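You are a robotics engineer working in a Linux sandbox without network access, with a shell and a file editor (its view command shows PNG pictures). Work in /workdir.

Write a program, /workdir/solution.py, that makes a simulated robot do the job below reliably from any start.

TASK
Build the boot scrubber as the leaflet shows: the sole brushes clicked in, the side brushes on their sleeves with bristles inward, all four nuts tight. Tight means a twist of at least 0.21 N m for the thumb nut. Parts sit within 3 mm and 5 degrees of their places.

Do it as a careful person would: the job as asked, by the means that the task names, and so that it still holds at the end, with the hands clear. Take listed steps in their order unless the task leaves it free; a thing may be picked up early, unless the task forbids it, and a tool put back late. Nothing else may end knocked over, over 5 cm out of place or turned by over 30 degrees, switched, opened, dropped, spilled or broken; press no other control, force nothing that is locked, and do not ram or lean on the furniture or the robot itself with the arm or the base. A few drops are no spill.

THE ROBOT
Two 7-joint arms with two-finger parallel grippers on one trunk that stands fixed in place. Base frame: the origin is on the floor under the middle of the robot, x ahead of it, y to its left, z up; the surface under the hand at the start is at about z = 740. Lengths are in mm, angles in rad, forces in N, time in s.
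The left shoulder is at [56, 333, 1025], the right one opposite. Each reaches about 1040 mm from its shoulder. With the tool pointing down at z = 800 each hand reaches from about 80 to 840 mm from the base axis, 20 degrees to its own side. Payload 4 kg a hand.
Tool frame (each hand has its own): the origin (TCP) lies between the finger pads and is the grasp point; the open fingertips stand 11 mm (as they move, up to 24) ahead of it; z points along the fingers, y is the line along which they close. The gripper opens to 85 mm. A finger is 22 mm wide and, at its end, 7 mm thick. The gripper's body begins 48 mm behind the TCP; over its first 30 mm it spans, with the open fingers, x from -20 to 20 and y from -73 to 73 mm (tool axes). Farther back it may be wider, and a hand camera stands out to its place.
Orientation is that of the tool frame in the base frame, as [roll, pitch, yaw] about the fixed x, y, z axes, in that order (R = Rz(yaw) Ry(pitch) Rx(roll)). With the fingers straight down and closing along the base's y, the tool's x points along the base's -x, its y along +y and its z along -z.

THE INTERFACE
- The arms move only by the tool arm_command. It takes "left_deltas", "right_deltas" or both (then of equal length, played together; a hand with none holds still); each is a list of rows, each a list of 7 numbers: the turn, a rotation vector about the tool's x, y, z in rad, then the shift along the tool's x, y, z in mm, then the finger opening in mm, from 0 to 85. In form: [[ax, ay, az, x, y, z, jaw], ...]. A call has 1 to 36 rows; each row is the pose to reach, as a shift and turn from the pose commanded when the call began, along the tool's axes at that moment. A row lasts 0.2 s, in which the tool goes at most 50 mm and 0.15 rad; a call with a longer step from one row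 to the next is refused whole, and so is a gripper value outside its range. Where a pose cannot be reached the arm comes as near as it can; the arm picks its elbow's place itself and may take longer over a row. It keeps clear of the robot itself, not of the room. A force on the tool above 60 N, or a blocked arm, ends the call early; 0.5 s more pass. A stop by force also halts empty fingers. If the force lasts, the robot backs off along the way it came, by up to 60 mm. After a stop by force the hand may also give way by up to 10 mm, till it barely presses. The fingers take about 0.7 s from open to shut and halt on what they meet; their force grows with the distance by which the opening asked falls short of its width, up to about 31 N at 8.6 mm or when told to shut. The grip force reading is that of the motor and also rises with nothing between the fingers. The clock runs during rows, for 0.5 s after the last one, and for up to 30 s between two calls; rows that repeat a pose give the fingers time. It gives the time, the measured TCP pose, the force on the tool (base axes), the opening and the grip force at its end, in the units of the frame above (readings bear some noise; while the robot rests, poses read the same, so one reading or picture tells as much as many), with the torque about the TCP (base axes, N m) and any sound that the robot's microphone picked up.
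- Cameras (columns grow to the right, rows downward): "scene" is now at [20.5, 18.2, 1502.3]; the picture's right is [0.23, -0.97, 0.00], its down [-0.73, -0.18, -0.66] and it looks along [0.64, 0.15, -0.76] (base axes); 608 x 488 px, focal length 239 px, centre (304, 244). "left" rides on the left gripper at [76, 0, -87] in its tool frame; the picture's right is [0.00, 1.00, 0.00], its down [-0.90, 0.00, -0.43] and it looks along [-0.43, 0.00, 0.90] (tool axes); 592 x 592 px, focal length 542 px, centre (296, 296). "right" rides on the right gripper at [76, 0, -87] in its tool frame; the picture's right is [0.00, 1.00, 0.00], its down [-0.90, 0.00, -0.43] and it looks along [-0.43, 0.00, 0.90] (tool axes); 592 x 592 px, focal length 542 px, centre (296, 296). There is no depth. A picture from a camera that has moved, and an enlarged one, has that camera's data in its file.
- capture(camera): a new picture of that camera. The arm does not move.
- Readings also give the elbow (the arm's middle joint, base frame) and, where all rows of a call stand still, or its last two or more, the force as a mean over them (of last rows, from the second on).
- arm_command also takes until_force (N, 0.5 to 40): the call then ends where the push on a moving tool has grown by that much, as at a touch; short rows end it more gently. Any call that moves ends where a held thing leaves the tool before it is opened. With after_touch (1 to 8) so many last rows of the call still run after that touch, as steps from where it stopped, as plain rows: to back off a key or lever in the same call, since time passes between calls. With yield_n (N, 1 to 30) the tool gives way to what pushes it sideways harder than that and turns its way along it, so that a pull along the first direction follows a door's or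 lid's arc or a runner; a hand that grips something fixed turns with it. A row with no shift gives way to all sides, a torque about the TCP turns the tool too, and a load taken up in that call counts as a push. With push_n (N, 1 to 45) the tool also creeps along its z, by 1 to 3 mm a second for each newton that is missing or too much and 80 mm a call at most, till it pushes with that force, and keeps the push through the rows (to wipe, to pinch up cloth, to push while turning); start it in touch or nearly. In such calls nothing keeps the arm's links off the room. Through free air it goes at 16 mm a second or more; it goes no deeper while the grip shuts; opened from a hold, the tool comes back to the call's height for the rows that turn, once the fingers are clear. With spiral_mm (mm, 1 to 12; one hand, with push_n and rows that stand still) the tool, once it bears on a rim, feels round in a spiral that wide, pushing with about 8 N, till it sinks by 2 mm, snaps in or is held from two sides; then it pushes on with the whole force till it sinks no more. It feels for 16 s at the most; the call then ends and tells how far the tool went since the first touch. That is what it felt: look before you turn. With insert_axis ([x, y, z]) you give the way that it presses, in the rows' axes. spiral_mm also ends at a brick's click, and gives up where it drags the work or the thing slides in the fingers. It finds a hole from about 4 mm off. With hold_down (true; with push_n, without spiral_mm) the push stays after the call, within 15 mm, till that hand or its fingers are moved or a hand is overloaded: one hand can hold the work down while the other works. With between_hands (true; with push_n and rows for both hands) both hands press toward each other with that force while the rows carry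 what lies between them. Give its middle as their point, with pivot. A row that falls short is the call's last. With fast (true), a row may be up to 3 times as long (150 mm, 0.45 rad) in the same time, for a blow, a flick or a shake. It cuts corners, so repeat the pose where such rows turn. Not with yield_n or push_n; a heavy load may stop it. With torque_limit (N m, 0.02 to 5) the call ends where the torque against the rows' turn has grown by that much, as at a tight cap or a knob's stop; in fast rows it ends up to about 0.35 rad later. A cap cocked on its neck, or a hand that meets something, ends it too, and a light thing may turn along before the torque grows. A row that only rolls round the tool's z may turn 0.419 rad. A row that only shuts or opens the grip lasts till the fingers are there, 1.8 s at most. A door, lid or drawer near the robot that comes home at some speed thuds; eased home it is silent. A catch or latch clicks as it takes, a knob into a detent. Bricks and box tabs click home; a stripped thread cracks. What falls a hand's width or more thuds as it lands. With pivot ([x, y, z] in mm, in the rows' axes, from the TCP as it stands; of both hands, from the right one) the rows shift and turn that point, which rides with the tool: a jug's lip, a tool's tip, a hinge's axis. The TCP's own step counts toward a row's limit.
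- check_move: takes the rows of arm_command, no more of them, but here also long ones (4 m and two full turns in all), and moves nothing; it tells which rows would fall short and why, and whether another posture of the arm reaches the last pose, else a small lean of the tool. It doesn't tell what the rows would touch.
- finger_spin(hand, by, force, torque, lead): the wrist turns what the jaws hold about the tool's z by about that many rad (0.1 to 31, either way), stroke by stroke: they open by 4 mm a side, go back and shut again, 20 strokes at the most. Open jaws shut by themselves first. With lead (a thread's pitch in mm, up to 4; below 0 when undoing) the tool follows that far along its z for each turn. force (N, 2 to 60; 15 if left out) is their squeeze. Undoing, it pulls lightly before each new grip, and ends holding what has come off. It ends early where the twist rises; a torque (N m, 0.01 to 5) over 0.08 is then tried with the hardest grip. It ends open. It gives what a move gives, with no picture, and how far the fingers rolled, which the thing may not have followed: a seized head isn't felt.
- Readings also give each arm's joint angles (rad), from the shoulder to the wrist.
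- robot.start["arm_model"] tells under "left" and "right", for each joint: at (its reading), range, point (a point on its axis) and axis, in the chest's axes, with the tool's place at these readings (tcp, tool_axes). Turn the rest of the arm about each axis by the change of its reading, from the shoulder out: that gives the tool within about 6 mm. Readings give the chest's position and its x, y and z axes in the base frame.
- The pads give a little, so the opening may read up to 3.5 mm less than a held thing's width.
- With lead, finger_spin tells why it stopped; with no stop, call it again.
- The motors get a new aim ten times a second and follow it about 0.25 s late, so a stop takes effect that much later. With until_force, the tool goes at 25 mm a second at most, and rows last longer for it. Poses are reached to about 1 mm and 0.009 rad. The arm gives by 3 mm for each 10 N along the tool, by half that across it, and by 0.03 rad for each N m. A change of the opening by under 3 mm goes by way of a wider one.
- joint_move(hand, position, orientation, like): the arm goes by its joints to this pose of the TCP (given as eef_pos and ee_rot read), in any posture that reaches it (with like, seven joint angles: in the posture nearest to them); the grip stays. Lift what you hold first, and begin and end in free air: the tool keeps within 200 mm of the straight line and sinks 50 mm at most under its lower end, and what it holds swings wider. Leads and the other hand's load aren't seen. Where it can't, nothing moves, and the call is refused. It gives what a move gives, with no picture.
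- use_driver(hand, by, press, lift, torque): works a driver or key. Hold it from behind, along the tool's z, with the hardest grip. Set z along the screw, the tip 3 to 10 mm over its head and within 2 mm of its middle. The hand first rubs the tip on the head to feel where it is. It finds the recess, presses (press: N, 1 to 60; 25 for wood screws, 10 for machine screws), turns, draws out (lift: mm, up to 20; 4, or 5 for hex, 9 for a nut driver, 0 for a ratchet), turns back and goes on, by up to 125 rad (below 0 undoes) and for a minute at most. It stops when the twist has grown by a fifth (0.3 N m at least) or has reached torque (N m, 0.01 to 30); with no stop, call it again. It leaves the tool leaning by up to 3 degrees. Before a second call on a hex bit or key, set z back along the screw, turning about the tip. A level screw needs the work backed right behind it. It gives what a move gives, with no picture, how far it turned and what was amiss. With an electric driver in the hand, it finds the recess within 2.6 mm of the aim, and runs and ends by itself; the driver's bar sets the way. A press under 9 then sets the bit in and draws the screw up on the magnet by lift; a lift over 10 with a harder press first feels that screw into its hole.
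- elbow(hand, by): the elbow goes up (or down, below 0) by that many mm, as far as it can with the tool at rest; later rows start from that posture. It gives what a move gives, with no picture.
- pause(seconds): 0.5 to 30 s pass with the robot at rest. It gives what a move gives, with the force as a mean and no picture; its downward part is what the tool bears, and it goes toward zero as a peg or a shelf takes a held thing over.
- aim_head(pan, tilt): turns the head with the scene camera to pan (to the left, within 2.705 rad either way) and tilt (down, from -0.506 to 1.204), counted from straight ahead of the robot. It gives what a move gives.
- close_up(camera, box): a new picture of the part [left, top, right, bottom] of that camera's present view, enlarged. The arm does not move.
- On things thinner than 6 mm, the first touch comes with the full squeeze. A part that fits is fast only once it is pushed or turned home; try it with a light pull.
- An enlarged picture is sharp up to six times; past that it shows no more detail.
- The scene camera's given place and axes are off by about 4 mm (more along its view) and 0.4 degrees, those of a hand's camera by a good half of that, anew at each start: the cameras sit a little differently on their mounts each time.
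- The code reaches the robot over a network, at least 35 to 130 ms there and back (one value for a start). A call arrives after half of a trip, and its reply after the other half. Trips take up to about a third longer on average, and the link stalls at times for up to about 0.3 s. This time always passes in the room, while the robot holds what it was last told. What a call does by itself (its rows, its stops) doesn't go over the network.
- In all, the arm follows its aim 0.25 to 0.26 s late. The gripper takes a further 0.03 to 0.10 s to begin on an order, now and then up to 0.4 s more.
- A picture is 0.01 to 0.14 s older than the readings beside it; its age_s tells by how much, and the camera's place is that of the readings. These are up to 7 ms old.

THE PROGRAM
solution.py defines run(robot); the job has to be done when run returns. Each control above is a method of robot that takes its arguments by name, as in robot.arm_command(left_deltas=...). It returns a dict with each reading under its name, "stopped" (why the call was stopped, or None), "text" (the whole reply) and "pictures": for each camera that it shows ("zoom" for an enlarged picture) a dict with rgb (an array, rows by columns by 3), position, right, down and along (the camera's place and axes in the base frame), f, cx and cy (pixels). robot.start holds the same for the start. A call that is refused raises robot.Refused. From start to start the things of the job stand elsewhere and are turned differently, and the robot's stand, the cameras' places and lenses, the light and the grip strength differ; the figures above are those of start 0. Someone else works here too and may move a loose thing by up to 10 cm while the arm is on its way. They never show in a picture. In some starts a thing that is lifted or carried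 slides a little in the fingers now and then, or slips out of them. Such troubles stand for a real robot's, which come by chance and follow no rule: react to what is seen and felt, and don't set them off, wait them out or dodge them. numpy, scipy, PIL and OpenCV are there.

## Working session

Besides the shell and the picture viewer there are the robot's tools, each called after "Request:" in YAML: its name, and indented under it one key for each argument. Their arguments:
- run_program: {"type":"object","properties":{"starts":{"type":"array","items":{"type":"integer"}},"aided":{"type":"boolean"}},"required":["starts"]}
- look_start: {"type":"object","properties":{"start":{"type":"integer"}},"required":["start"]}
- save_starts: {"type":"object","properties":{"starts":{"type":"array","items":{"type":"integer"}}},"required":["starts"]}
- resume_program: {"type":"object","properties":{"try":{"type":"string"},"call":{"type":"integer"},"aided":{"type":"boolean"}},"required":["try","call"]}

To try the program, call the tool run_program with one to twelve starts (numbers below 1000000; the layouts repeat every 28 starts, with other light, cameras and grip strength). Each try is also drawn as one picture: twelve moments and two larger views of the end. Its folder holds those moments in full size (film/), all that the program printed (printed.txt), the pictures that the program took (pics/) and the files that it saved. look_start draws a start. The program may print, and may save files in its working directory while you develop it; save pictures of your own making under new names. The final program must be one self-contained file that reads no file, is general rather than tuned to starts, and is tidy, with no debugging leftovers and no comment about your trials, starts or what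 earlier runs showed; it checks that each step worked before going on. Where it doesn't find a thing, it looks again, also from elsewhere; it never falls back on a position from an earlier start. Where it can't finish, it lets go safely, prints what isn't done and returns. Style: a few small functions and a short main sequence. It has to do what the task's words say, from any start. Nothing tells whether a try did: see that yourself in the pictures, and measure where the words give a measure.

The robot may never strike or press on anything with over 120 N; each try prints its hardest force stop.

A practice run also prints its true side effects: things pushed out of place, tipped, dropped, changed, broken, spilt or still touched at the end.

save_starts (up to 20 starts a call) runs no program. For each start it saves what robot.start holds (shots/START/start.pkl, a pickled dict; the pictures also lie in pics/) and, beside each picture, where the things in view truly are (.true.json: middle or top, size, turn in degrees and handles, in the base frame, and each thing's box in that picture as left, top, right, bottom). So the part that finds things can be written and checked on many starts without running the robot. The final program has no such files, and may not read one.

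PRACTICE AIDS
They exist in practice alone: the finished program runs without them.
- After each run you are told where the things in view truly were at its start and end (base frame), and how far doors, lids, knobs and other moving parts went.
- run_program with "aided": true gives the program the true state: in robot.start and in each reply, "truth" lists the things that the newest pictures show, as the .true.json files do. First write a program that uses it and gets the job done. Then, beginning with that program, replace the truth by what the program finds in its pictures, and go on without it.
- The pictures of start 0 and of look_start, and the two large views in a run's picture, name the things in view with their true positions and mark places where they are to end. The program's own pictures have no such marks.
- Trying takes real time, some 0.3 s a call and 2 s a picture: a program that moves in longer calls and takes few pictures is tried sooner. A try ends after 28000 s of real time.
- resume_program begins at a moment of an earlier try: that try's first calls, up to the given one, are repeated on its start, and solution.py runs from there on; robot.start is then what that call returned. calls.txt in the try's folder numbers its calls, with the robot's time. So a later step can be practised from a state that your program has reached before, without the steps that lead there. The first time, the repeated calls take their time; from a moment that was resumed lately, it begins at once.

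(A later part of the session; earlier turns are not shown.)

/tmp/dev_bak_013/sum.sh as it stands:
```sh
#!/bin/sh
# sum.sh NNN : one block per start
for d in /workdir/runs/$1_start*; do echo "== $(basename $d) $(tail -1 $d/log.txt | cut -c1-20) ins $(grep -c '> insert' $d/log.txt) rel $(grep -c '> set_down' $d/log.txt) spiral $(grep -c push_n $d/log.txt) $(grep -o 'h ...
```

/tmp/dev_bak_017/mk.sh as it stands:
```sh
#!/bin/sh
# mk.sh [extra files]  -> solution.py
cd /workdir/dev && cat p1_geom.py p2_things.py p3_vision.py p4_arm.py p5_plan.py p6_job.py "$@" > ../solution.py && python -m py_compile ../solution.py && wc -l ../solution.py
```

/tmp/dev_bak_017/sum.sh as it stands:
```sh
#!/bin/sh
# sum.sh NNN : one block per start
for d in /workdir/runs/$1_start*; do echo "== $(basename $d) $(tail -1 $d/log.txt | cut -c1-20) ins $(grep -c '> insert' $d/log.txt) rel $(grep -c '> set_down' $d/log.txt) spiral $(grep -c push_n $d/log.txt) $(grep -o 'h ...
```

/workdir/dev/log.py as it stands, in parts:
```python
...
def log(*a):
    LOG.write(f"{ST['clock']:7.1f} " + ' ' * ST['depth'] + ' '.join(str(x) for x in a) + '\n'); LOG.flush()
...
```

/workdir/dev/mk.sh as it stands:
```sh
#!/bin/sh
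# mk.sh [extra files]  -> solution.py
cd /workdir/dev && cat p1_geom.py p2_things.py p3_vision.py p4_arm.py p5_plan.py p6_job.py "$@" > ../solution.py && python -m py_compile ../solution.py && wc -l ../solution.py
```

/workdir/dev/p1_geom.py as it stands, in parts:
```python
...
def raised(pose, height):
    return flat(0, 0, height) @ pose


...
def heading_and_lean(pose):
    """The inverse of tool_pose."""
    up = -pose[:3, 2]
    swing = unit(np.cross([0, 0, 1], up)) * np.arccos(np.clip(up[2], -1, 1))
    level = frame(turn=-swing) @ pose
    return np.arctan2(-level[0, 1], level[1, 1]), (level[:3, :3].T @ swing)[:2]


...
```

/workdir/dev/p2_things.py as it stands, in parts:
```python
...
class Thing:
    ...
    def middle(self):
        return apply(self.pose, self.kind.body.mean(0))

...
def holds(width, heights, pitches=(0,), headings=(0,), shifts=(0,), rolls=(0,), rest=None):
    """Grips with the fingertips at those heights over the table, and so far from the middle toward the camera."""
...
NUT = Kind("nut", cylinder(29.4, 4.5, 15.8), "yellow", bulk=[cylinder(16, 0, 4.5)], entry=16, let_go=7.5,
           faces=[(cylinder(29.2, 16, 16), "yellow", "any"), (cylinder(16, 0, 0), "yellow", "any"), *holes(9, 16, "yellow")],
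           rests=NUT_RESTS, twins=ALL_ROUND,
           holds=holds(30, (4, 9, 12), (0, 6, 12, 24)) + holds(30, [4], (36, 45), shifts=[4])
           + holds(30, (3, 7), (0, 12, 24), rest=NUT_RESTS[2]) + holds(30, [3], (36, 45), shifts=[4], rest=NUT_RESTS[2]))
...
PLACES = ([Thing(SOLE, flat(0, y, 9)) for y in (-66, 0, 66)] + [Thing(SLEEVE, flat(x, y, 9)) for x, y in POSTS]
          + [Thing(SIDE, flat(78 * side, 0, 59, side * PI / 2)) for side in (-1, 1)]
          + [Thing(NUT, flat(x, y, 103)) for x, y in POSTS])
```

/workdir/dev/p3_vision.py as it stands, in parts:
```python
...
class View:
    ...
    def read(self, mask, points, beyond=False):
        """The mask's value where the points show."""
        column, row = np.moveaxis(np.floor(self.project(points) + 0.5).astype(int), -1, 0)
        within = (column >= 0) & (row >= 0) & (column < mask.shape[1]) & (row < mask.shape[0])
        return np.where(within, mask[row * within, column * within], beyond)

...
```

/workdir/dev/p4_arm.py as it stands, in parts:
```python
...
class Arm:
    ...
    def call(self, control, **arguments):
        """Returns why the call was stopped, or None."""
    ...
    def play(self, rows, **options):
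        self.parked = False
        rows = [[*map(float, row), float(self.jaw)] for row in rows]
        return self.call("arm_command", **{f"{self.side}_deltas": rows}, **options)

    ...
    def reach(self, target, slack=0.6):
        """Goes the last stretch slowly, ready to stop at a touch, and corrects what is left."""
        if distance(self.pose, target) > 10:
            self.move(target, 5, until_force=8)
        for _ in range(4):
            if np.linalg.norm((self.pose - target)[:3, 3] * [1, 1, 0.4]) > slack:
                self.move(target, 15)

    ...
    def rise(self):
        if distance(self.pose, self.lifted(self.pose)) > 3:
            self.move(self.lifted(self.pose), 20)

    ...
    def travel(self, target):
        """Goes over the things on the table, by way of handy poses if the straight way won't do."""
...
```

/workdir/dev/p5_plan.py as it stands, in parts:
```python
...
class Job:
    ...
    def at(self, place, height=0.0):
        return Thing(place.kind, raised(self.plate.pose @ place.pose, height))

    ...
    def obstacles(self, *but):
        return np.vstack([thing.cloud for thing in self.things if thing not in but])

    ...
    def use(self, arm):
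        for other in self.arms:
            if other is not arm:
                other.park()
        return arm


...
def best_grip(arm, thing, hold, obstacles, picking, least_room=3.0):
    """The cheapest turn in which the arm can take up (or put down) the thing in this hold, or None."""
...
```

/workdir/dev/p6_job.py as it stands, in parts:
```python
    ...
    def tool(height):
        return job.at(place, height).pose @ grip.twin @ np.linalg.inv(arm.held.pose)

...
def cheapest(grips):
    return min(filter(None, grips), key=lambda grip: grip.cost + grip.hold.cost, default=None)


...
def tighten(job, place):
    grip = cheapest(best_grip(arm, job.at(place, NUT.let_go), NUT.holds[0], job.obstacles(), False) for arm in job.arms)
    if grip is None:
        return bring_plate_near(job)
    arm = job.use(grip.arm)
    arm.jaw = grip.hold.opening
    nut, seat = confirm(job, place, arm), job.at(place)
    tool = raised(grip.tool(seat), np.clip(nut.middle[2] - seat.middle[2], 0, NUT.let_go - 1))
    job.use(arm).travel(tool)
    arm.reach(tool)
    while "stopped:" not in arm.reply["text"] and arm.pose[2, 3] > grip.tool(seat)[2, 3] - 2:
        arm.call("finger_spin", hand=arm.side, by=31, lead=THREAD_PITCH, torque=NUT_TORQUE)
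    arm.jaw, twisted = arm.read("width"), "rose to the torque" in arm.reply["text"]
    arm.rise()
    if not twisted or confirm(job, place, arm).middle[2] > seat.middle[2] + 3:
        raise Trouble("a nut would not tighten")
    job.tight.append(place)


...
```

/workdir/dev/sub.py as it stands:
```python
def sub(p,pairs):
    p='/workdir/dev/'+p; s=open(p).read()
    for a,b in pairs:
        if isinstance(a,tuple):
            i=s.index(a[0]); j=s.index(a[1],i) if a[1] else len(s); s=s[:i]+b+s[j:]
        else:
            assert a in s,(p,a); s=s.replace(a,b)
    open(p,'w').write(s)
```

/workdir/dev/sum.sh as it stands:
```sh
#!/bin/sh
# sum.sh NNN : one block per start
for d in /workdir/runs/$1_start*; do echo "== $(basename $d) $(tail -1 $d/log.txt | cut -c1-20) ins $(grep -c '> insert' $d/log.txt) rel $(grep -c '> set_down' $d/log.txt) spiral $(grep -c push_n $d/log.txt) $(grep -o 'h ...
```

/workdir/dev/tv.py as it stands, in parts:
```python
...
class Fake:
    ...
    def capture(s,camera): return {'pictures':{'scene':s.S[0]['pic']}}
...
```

```bash
cd /workdir && for d in runs/018_*; do echo $d $(stat -c %y $d/v001.png | cut -c12-19) $(stat -c %y $d/log.txt | cut -c12-19) $(tail -1 $d/log.txt); done
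```

```text
runs/018_start32 02:39:06 03:54:52 3039.9 cpu 752.070515737
runs/018_start37 02:40:01 03:47:03 2755.1 cpu 708.188668136
runs/018_start38 02:39:05 03:56:56 3083.7 cpu 803.069068354
runs/018_start46 02:39:07 03:50:10 2877.5 cpu 712.672900151
runs/018_start54 02:39:59 03:58:08 3482.9 cpu 638.331585055
runs/018_start55 02:39:05 03:52:45 2854.2 cpu 836.032293874
```

Request:
run_program:
  starts: [55,38,54]
  aided: true

```text
start 55: the program ran to its end; ended at 1693 s after 656 calls; force stops 0; side effects: none; picture: runs/019_start55/film.png
truly, at the start (base frame, mm): scrubber plate middle [496.0, 49.0, 799.0], turned -5.0 degrees; side brush middle [469.0, -187.0, 762.0], turned 93.0 degrees; side brush middle [475.0, -392.0, 762.0], turned 30.0 degrees; spacer sleeve middle [468.0, 311.0, 765.0], turned -109.0 degrees; spacer sleeve middle [323.0, 463.0, 765.0], turned 174.0 degrees; spacer sleeve middle [333.0, 361.0, 765.0], turned 175.0 degrees; spacer sleeve middle [478.0, 228.0, 765.0], turned -103.0 degrees; sole brush middle [370.0, 278.0, 762.0], turned -13.0 degrees; sole brush middle [718.0, 319.0, 762.0], turned -178.0 degrees; sole brush middle [530.0, 531.0, 762.0], turned 165.0 degrees; thumb nut middle [734.0, 112.0, 748.0], turned 19.0 degrees; thumb nut middle [675.0, -21.0, 748.0], turned 101.0 degrees; thumb nut middle [661.0, -240.0, 748.0], turned -37.0 degrees; thumb nut middle [759.0, -376.0, 748.0], turned 30.0 degrees
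truly, at the end (base frame, mm): scrubber plate middle [496.0, 49.0, 799.0], turned -5.0 degrees; side brush middle [419.0, 56.0, 821.0], turned -95.0 degrees; side brush middle [573.0, 43.0, 821.0], turned 85.0 degrees; spacer sleeve middle [411.0, 123.0, 774.0], turned -153.0 degrees; spacer sleeve middle [594.0, 107.0, 774.0], turned 119.0 degrees; spacer sleeve middle [582.0, -24.0, 774.0], turned 144.0 degrees; spacer sleeve middle [399.0, -9.0, 774.0], turned -140.0 degrees; sole brush middle [490.0, -17.0, 772.0], turned -5.0 degrees; sole brush middle [502.0, 115.0, 772.0], turned 175.0 degrees; sole brush middle [496.0, 49.0, 772.0], turned 175.0 degrees; thumb nut middle [594.0, 106.0, 851.0], turned -18.0 degrees; thumb nut middle [410.0, 123.0, 851.0], turned 168.0 degrees; thumb nut middle [398.0, -9.0, 851.0], turned 12.0 degrees; thumb nut middle [582.0, -25.0, 851.0], turned 85.0 degrees

start 38: the program ran to its end; ended at 1752 s after 722 calls; force stops 0; side effects: none; picture: runs/019_start38/film.png
truly, at the start (base frame, mm): scrubber plate middle [548.0, 70.0, 799.0], turned -90.0 degrees; side brush middle [559.0, -167.0, 762.0], turned 11.0 degrees; side brush middle [610.0, -416.0, 762.0], turned -68.0 degrees; spacer sleeve middle [427.0, 307.0, 765.0], turned 108.0 degrees; spacer sleeve middle [522.0, 325.0, 765.0], turned 142.0 degrees; spacer sleeve middle [696.0, 586.0, 765.0], turned 13.0 degrees; spacer sleeve middle [508.0, 226.0, 765.0], turned 79.0 degrees; sole brush middle [514.0, 569.0, 762.0], turned -6.0 degrees; sole brush middle [709.0, 295.0, 762.0], turned 53.0 degrees; sole brush middle [825.0, 387.0, 762.0], turned 116.0 degrees; thumb nut middle [757.0, -266.0, 748.0], turned -165.0 degrees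; thumb nut middle [735.0, -146.0, 748.0], turned -156.0 degrees; thumb nut middle [467.0, -275.0, 748.0], turned -122.0 degrees; thumb nut middle [403.0, -378.0, 748.0], turned -10.0 degrees
truly, at the end (base frame, mm): scrubber plate middle [548.0, 70.0, 799.0], turned -90.0 degrees; side brush middle [548.0, -7.0, 821.0], turned 0.0 degrees; side brush middle [549.0, 148.0, 821.0], turned -180.0 degrees; spacer sleeve middle [482.0, 162.0, 774.0], turned 79.0 degrees; spacer sleeve middle [482.0, -22.0, 774.0], turned 114.0 degrees; spacer sleeve middle [614.0, 162.0, 774.0], turned 19.0 degrees; sole brush middle [614.0, 70.0, 772.0], turned 90.0 degrees; sole brush middle [482.0, 70.0, 772.0], turned -90.0 degrees; sole brush middle [548.0, 70.0, 772.0], turned 90.0 degrees; thumb nut middle [614.0, 162.0, 851.0], turned -127.0 degrees; thumb nut middle [482.0, 162.0, 851.0], turned 151.0 degrees; thumb nut middle [482.0, -22.0, 851.0], turned -159.0 degrees; thumb nut middle [614.0, -22.0, 851.0], turned -40.0 degrees

start 54: the program ran to its end; ended at 2250 s after 964 calls; force stops 0; side effects: none; picture: runs/019_start54/film.png
truly, at the start (base frame, mm): scrubber plate middle [707.0, -83.0, 799.0], turned -169.0 degrees; side brush middle [680.0, -276.0, 762.0], turned 0.0 degrees; side brush middle [536.0, -437.0, 762.0], turned 125.0 degrees; spacer sleeve middle [485.0, 22.0, 765.0], turned 21.0 degrees; spacer sleeve middle [611.0, 458.0, 765.0], turned -125.0 degrees; spacer sleeve middle [588.0, 277.0, 773.0], turned 122.0 degrees; spacer sleeve middle [481.0, 346.0, 750.0], turned -96.0 degrees; sole brush middle [551.0, 174.0, 762.0], turned -117.0 degrees; sole brush middle [509.0, -85.0, 762.0], turned 58.0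 degrees; sole brush middle [679.0, 123.0, 762.0], turned 146.0 degrees; thumb nut middle [744.0, -411.0, 748.0], turned 161.0 degrees; thumb nut middle [855.0, -440.0, 748.0], turned 73.0 degrees; thumb nut middle [855.0, -315.0, 748.0], turned -177.0 degrees; thumb nut middle [652.0, -397.0, 748.0], turned -2.0 degrees
truly, at the end (base frame, mm): scrubber plate middle [614.0, -144.0, 799.0], turned -169.0 degrees; side brush middle [691.0, -129.0, 821.0], turned 101.0 degrees; side brush middle [538.0, -159.0, 821.0], turned -79.0 degrees; spacer sleeve middle [537.0, -227.0, 774.0], turned 3.0 degrees; spacer sleeve middle [512.0, -97.0, 774.0], turned -163.0 degrees; spacer sleeve middle [717.0, -190.0, 774.0], turned 156.0 degrees; spacer sleeve middle [692.0, -61.0, 774.0], turned 171.0 degrees; sole brush middle [614.0, -144.0, 772.0], turned -169.0 degrees; sole brush middle [627.0, -208.0, 772.0], turned 11.0 degrees; sole brush middle [601.0, -79.0, 772.0], turned -169.0 degrees; thumb nut middle [537.0, -226.0, 851.0], turned 146.0 degrees; thumb nut middle [717.0, -191.0, 851.0], turned 91.0 degrees; thumb nut middle [692.0, -61.0, 851.0], turned -106.0 degrees; thumb nut middle [511.0, -97.0, 851.0], turned 121.0 degrees
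```

```bash
cd /workdir; for d in runs/019_*; do echo $d $(stat -c %y $d/v001.png | cut -c12-19) $(stat -c %y $d/log.txt | cut -c12-19) $(tail -1 $d/log.txt); done; dev/sum.sh 019; n=$(grep -n "> tighten" runs/019_start54/log.txt | head -1 | cut -d: -f1); tail -n +$n runs/019_start54/log.txt | sed 's/ q \[.*\]//' | cut -c1-260 | head -48
```

```text
runs/019_start38 04:20:33 05:05:40 1752.4 cpu 82.280801545
runs/019_start54 04:20:43 05:15:29 2250.1 cpu 144.64830092
runs/019_start55 04:20:32 05:04:42 1692.6 cpu 65.375365274
== 019_start38  1752.4 cpu 82.28080 ins 13 rel 2 spiral 1  3 heard: snap 
  177.8 a sole brush slipped from the fingers
 1744.7 The boot scrubber is built.
== 019_start54  2250.1 cpu 144.6483 ins 14 rel 7 spiral 2  3 heard: snap 1 heard: thud 
 1031.2 the fingers missed a nut
 1099.5 a nut slipped from the fingers
 1364.3 a nut slipped from the fingers
 2239.7 The boot scrubber is built.
== 019_start55  1692.6 cpu 65.37536 ins 13 rel 2 spiral 0  3 heard: snap 
 1676.7 The boot scrubber is built.
 1432.5 > tighten <nut [-92. -66. 103.] y-0.00 t0>
 1432.5  > confirm <nut [-92. -66. 103.] y-0.00 t0> right
 1434.1   . #878 r arm_c 5  [ 532.7 -234.3 1009.9] h-78.7 l[-0.3 -0.1] F [0.3, 0.5, 1.1] w 42.8
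 1435.3     fit nut [113] sup 0.87 [-0.23, 0.802, 4.221, 0.0, 0.0, 0.006]
 1435.3   > plate_unmoved
 1435.3      fit plate [113] sup 0.99 [0.085, 0.372, -0.0, 0.0, -0.0, -0.001]
 1438.8  . #881 r arm_c 13  [ 540.1 -223.3  897.9] h-168.9 l[0.1 0.1] F [0.1, 0.1, 0.3] w 42.8
 1441.5  . #883 r arm_c 5 {'until_force': 8} [ 535.5 -226.3  876.8] h-168.7 l[-0.   0.1] F [-0.3, -0.8, -0.2] w 42.8
 1443.4  . #885 r arm_c 1  [ 537.3 -226.2  877.6] h-169.2 l[ 0.1 -0.4] F [0.3, -0.2, 0.1] w 42.8
 1508.7  . #887 r finge 0  [ 536.4 -226.2  875.7] h-9.5 l[-0.1 -0.5] F [0.1, -0.1, -0.5] w 44.6 fingers rolled: 16.057 strokes: 6
 1568.3  . #888 r finge 0  [ 535.8 -225.9  873.6] h-9.5 l[ 0.9 -0.5] F [0.5, 0.2, -0.4] w 44.6 fingers rolled: 12.566 strokes: 5
 1631.7  . #889 r finge 0  [ 537.  -226.3  872.9] h146.5 l[-0.3  0.8] F [-0.7, 0.1, -0.2] w 44.6 fingers rolled: 9.652 strokes: 6 stopped: the twist at the wrist rose to the torque asked for
 1632.7  . #890 r arm_c 2  [ 536.  -227.1  896.2] h146.5 l[-0.3  0.9] F [-0.1, -0.3, -0.9] w 44.6
 1633.8  > confirm <nut [-92. -66. 103.] y-0.00 t0> right
 1635.2   . #892 r arm_c 3  [ 535.2 -221.2 1009.6] h146.4 l[-0.1  0.3] F [0.7, -0.4, 0.1] w 44.6
 1636.4     fit nut [114] sup 0.89 [0.733, -0.439, -2.199, -0.0, 0.0, -0.042]
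 1636.4   > plate_unmoved
 1636.4      fit plate [114] sup 0.98 [0.039, 0.564, -0.0, 0.0, -0.0, 0.001]
 1638.9 > tighten <nut [-92.  66. 103.] y-0.00 t0>
 1638.9  > confirm <nut [-92.  66. 103.] y-0.00 t0> right
 1641.1   . #897 r arm_c 4  [ 509.   -93.8 1012.4] h146.4 l[-0.   0.1] F [0.2, 0.5, 0.2] w 43.0
 1642.2     fit nut [115] sup 0.86 [0.321, -0.449, 4.582, -0.0, 0.0, -0.01]
 1642.2   > plate_unmoved
 1642.2      fit plate [115] sup 0.98 [0.017, -0.087, -0.0, -0.0, 0.0, -0.001]
 1645.9  . #900 r arm_c 10  [508.5 -97.6 896. ] h-146.2 l[ 0.2 -0.2] F [-0.1, 0.2, -0.1] w 43.0
 1648.5  . #902 r arm_c 4 {'until_force': 8} [510.2 -96.3 876.6] h-146.2 l[0.  0.2] F [-0.2, -0.7, 0.7] w 43.0
 1650.4  . #904 r arm_c 1  [511.6 -96.4 877.1] h-146.7 l[0.  0.2] F [0.0, 0.8, -0.2] w 43.0
 1652.3  . #906 r arm_c 1  [510.7 -97.1 878.4] h-146.2 l[-0.   0.2] F [-1.0, 1.1, 0.2] w 43.0
 1654.2  . #908 r arm_c 1  [511.2 -96.3 876.9] h-146.2 l[-0.1 -0.4] F [0.1, -0.1, -0.3] w 43.0
 1718.5  . #910 r finge 0  [510.8 -97.1 875.2] h3.3 l[-0.5 -0.2] F [0.5, -0.9, -0.1] w 43.6 fingers rolled: 16.232 strokes: 6
 1789.6  . #911 r finge 0  [511.6 -96.4 873.8] h2.9 l[ 0.6 -0.3] F [-0.2, -0.5, 0.5] w 43.6 fingers rolled: 15.708 strokes: 6
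 1829.0  . #912 r finge 0  [510.9 -96.1 874.1] h71.9 l[ 0.4 -0. ] F [0.6, -0.1, -0.6] w 42.7 fingers rolled: 5.62 strokes: 4 stopped: the twist at the wrist rose to the torque asked for
 1830.0  . #913 r arm_c 2  [510.9 -96.3 896.4] h71.9 l[ 0.5 -0. ] F [0.4, -0.2, -0.7] w 42.7
 1831.1  > confirm <nut [-92.  66. 103.] y-0.00 t0> right
 1832.5   . #915 r arm_c 3  [ 513.   -91.9 1011.4] h71.8 l[ 0.2 -0.1] F [-0.1, 0.2, 1.0] w 42.7
 1833.6     fit nut [116] sup 0.89 [0.105, -0.498, -3.59, 0.0, -0.0, 0.0]
 1833.6   > plate_unmoved
 1833.6      fit plate [116] sup 0.97 [0.237, -0.132, -0.0, -0.0, 0.0, -0.001]
 1836.2 > tighten <nut [ 92. -66. 103.] y-0.00 t0>
 1836.2  > confirm <nut [ 92. -66. 103.] y-0.00 t0> right
 1837.8   . #920 r arm_c 5  [ 683.9 -173.1 1008. ] h72.0 l[13.8 -0.1] F [-0.4, 0.0, 0.2] w 42.7
 1839.0     fit nut [117] sup 0.84 [-1.37, -1.21, 6.479, 0.0, -0.0, -0.007]
 1839.0   > plate_unmoved
 1839.0      fit plate [117] sup 0.96 [-0.572, -0.112, -0.0, 0.0, 0.0, 0.001]
 1843.3  . #923 r arm_c 17  [ 716.3 -194.1  894. ] h-168.9 l[-0.3 -0.1] F [-0.1, 1.0, -0.1] w 42.7
 1845.8  . #925 r arm_c 4 {'until_force': 8} [ 715.7 -189.9  876.6] h-168.9 l[-0.2 -0.1] F [-0.4, -0.9, -0.1] w 42.7
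 1847.8  . #927 r arm_c 1  [ 716.3 -190.5  876.6] h-168.9 l[ 0.3 -0. ] F [-0.1, 0.4, 0.2] w 42.7
 1849.8  . #929 r arm_c 1  [ 717.1 -190.1  877.2] h-168.4 l[-0.1 -0.1] F [-0.6, 1.3, -0.3] w 42.7
```

View /workdir/runs/019_start54/film.png

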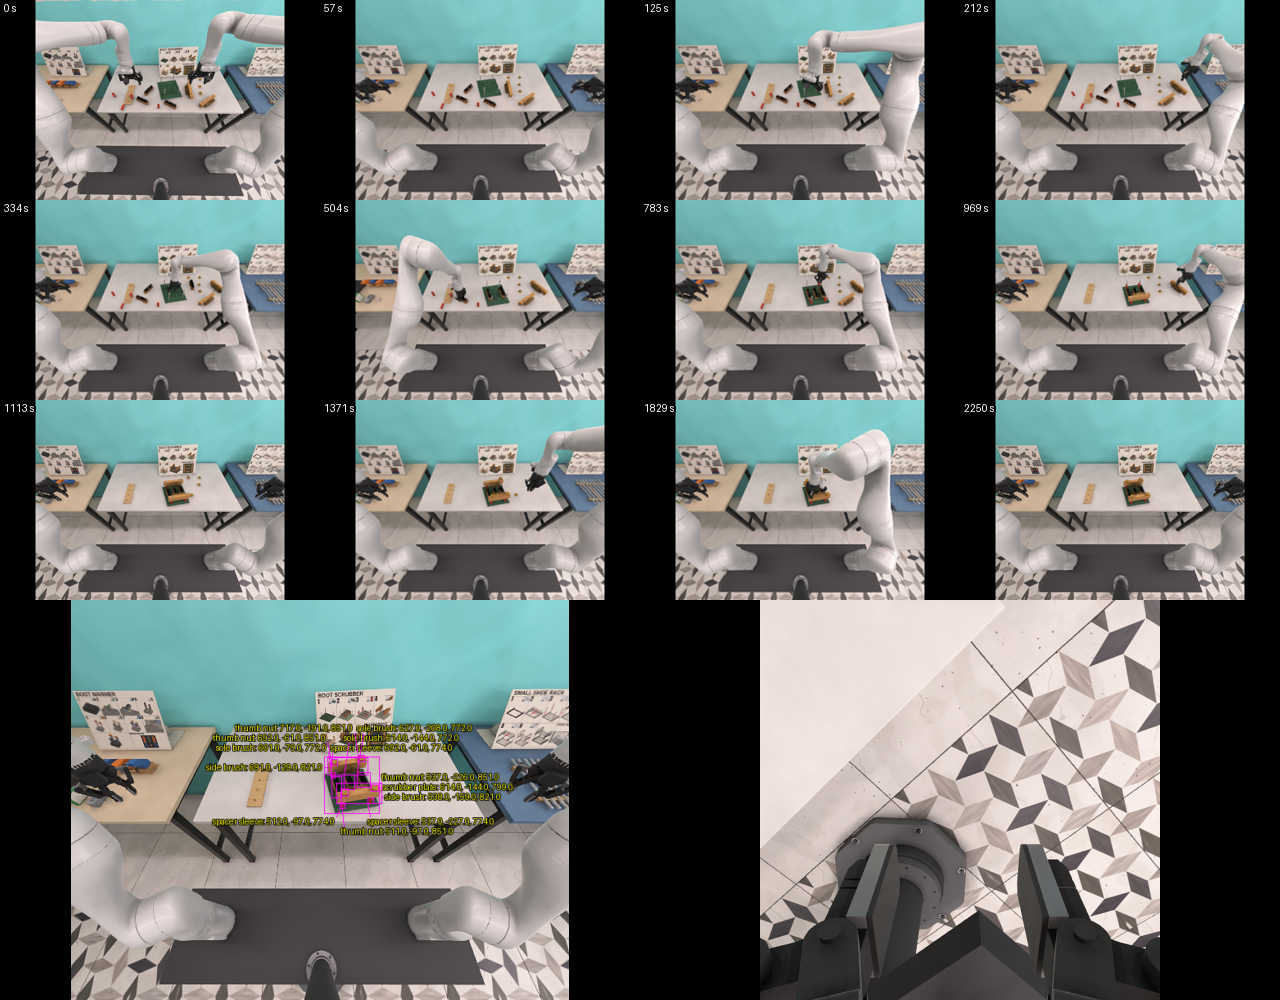

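```bash
cd /workdir && for d in runs/019_*; do n=$(grep -n "> tighten" $d/log.txt | head -1 | cut -d: -f1); tail -n +$n $d/log.txt | grep -o "fit nut.*\|finge 0.*" | sed 's/fit nut \[[0-9]*\] sup \([0-9.]*\) \[[^,]*, [^,]*, \([^,]*\),.*/(\1 \2)/; s/finge 0 *\[[ 0-9.-]* \([0-9.]*\)\] h.*rolled: \([0-9.]*\) strokes: [0-9]*\(.\{0,9\}\).*/z\1:\2\3/' | tr '\n' ' '; echo; done; n=$(grep -n "missed a nut" runs/019_start54/log.txt | head -1 | cut -d: -f1); sed -n $((n-18)),$((n+24))p runs/019_start54/log.txt | sed 's/ q \[.*\]//' | cut -c1-170 | grep -v "detect\|fit plate"; grep -A3 "finger_spin" runs/019_start54/calls.txt | tail -5 | cut -c1-600
```

```text
(0.94 2.904) z876.1:15.533 z873.9:15.708 z:6.51 stopped: (0.89 -4.377) (0.90 2.24) z873.6:16.232 z871.6:15.708 z870.9:6.091 stopped: (0.94 -3.991) (0.86 3.661) z875.5:15.708 z:15.708 z872.7:6.51 stopped: (0.89 -3.678) (0.86 4.975) z872.8:16.232 z869.5:15.708 z867.5:6.283 stopped: (0.89 -2.382) 
(0.87 4.221) z875.7:16.057 z873.6:12.566 z872.9:9.652 stopped: (0.89 -2.199) (0.86 4.582) z875.2:16.232 z873.8:15.708 z874.1:5.62 stopped: (0.89 -3.59) (0.84 6.479) z873.2:15.533 z870.1:15.708 z:6.51 stopped: (1.00 -1.015) (0.98 5.122) z874.8:15.533 z873.2:15.708 z871.6:6.51 stopped: (0.97 -0.892) 
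(0.91 2.86) z873.9:15.708 z871.9:12.566 z870.6:9.652 stopped: (0.89 -4.335) (0.93 3.688) z:15.882 z871.4:15.708 z869.8:6.493 stopped: (0.90 -3.122) (0.90 5.649) z873.3:16.406 z870.1:15.708 z867.8:5.725 stopped: (0.82 -1.68) (0.85 5.341) z874.5:16.232 z872.4:12.566 z:9.128 stopped: (0.84 -2.508) 
  999.1  . #597 r arm_c 13 {'until_force': 7} [ 690.7 -129.4  890. ] h-79.1 l[0.2 0.5] F [0.4, -1.3, -1.4] w 56.0
 1001.5  . #598 r arm_c 9 {'until_force': 9} [ 690.6 -129.7  844.6] h-79.1 l[0.2 0.5] F [0.0, 0.4, -1.7] w 56.0
 1004.1  . #599 r arm_c 11 {'until_force': 6} [ 691.3 -129.4  839.7] h-79.2 l[0.1 0.3] F [0.0, -0.2, -0.4] w 56.0 stopped in row 10 (right hand): force
 1005.1  . #600 r arm_c 1  [ 691.3 -129.4  839.6] h-79.2 l[0.1 0.3] F [0.7, -0.4, 0.2] w 69.3
 1006.3  . #601 r arm_c 3  [ 692.7 -128.5  889. ] h-79.1 l[0.1 0.3] F [0.7, -0.7, -0.4] w 69.3
 1007.4 > confirm <side brush [78.  0. 59.] y90.00 t0> right
 1008.8  . #603 r arm_c 3  [ 709.6 -163.3  974.6] h-79.1 l[-0.1 12.5] F [-0.9, -0.2, 0.9] w 69.3
 1009.9    fit side brush [74] sup 0.96 [-0.106, -0.715, -0.375, -0.0, -0.0, -0.003]
 1009.9  > plate_unmoved
 1012.5 > take <nut [ 650.94 -397.82  740.  ] y1.93 t0> <right c0.3 hold [ 0.   0.  27.7] h-0.0 l[0. 0.]>
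 1016.2  . #608 r arm_c 14  [ 652.8 -399.9  898.1] h-178.4 l[0.4 0.1] F [0.9, 0.3, 1.2] w 43.1
 1023.1  . #611 r arm_c 16 {'until_force': 8} [ 650.1 -394.3  818.1] h-175.2 l[-0.3 -0.2] F [0.0, 0.0, -0.2] w 43.1
 1024.2    fit nut [75, 76] sup 0.98 [-0.073, 0.033, -0.433, 0.0, -0.0, -0.003]
 1025.3  . #614 r arm_c 1  [ 653.4 -396.8  809.5] h-175.7 l[ 0.3 -0.1] F [0.3, 0.5, 0.8] w 43.1
 1028.9  . #616 r arm_c 9 {'until_force': 8} [ 653.  -396.9  766.7] h-175.2 l[ 0.3 -0.1] F [-1.0, 0.2, -1.1] w 43.1
 1031.2  . #618 r arm_c 1  [ 653.2 -397.   767.1] h-175.2 l[ 0.2 -0.1] F [0.2, -0.5, -0.3] w 0.0
 1031.2  !! TROUBLE the fingers missed a nut
 1031.2 PRINT trouble: the fingers missed a nut
 1033.3 . #620 r arm_c 1  [ 653.2 -397.   767.1] h-175.2 l[ 0.2 -0.1] F [-0.2, 0.0, -0.2] w 12.9
 1033.3 > survey
 1036.4  . #622 r arm_c 7  [ 654.6 -398.3  897.4] h-175.2 l[ 0.2 -0.1] F [0.2, -0.4, -0.3] w 12.9
 1040.1  . #624 r arm_c 5  [ 476.9 -392.8  982.5] h-175.3 l[-0.1 -0.1] F [-0.5, 1.0, 0.4] w 12.9
 1044.0  . #626 r arm_c 7  [ 398.8 -640.4  998.5] h137.6 l[-0.1  0.4] F [0.0, -0.3, 0.0] w 12.9
 1046.2  > measure_plate
 1055.8   . #633 r arm_c 14  [ 597.6 -123.  1023.6] h130.0 l[-0.1 12.4] F [-0.9, 0.1, -0.3] w 12.9
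 1061.6   . #636 r arm_c 19  [ 612.8 -174.1 1031.3] h-92.9 l[-0.  12.7] F [0.6, 0.5, -0.8] w 12.9
 1062.7     fit nut [79] sup 0.06 [2.906, -2.857, -3.304, 0.0, 0.0, 0.002]
 1062.7     fit nut [80] sup 0.07 [2.194, 0.836, -1.071, -0.0, -0.0, -0.006]
 1062.7     fit nut [79] sup 0.08 [-0.085, -0.193, 0.0, -0.0, 0.0, -0.0]
 1062.7     fit nut [80] sup 0.05 [2.004, 2.622, -1.479, 0.0, -0.0, 0.001]
 1062.7     fit nut [79] sup 0.09 [-1.462, -1.242, -1.365, 0.0, -0.0, 0.001]
 1062.7     fit nut [80] sup 0.05 [-2.042, 2.577, -2.507, -0.0, 0.0, -0.004]
 1062.7     fit nut [79] sup 0.06 [-0.754, -0.326, -2.835, -0.0, -0.0, 0.001]
 1062.7     fit nut [80] sup 0.06 [-1.473, -1.012, -0.554, 0.0, 0.0, -0.003]
 1062.7      plate [ 614.34 -143.64  740.  ] y11.05 t0
953 2186.7 s finger_spin
954 2235.1 s finger_spin
955 2236.1 s arm_command
956 2237.2 s pause
957 2238.6 s arm_command
```

```bash
cd /workdir && python - <<'E'
exec(open('dev/sub.py').read())
sub('p6_job.py',[("np.clip(nut.middle[2] - seat.middle[2], 0, NUT.let_go - 1))","np.clip(nut.middle[2] - seat.middle[2], 0, NUT.let_go - 1) + 1.5)"),
("seat.middle[2] + 3:","seat.middle[2] + 4.5:")])
E
cat > dev/torque.py <<'E'

# ---- DEV: measure how much twist each nut takes before it turns on
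_leave = leave; DONE = []
def leave(arm):
    job = arm.job
    if not DONE and len(job.tight) == 4:
        DONE.append(1)
        for k, place in enumerate(PLACES[-4:][:2]):
            try:
                grip = cheapest(best_grip(a, job.at(place, NUT.let_go), NUT.holds[0], job.obstacles(), False) for a in job.arms)
                a = job.use(grip.arm); a.jaw = 43; tool = raised(grip.tool(job.at(place)), 1)
                a.travel(tool); a.reach(tool); a.grip(0)
                def yaw():
                    T = job.robot.capture(camera=a.side).get('truth') or []
                    t = min([t for t in T if t['name'] == 'thumb nut'], key=lambda t: np.linalg.norm(t['centre'] - job.at(place).middle), default={})
                    return t.get('yaw')
                out = [yaw(), a.read('finger_force')]
                for _ in range(8):
                    a.play([(0, 0, 0.01, 0, 0, 0)] * 3); a.call('pause', seconds=0.5)
                    out.append((round(a.read('torque')[2], 2), round(np.degrees(heading_and_lean(a.pose)[0]), 1), yaw()))
                log('TORQUE', *out)
                a.grip(43); a.rise()
            except Trouble as e: log('TORQUE failed', e)
    _leave(arm)
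E
dev/mk.sh log.py torque.py
```

```text
1405 ../solution.py
```

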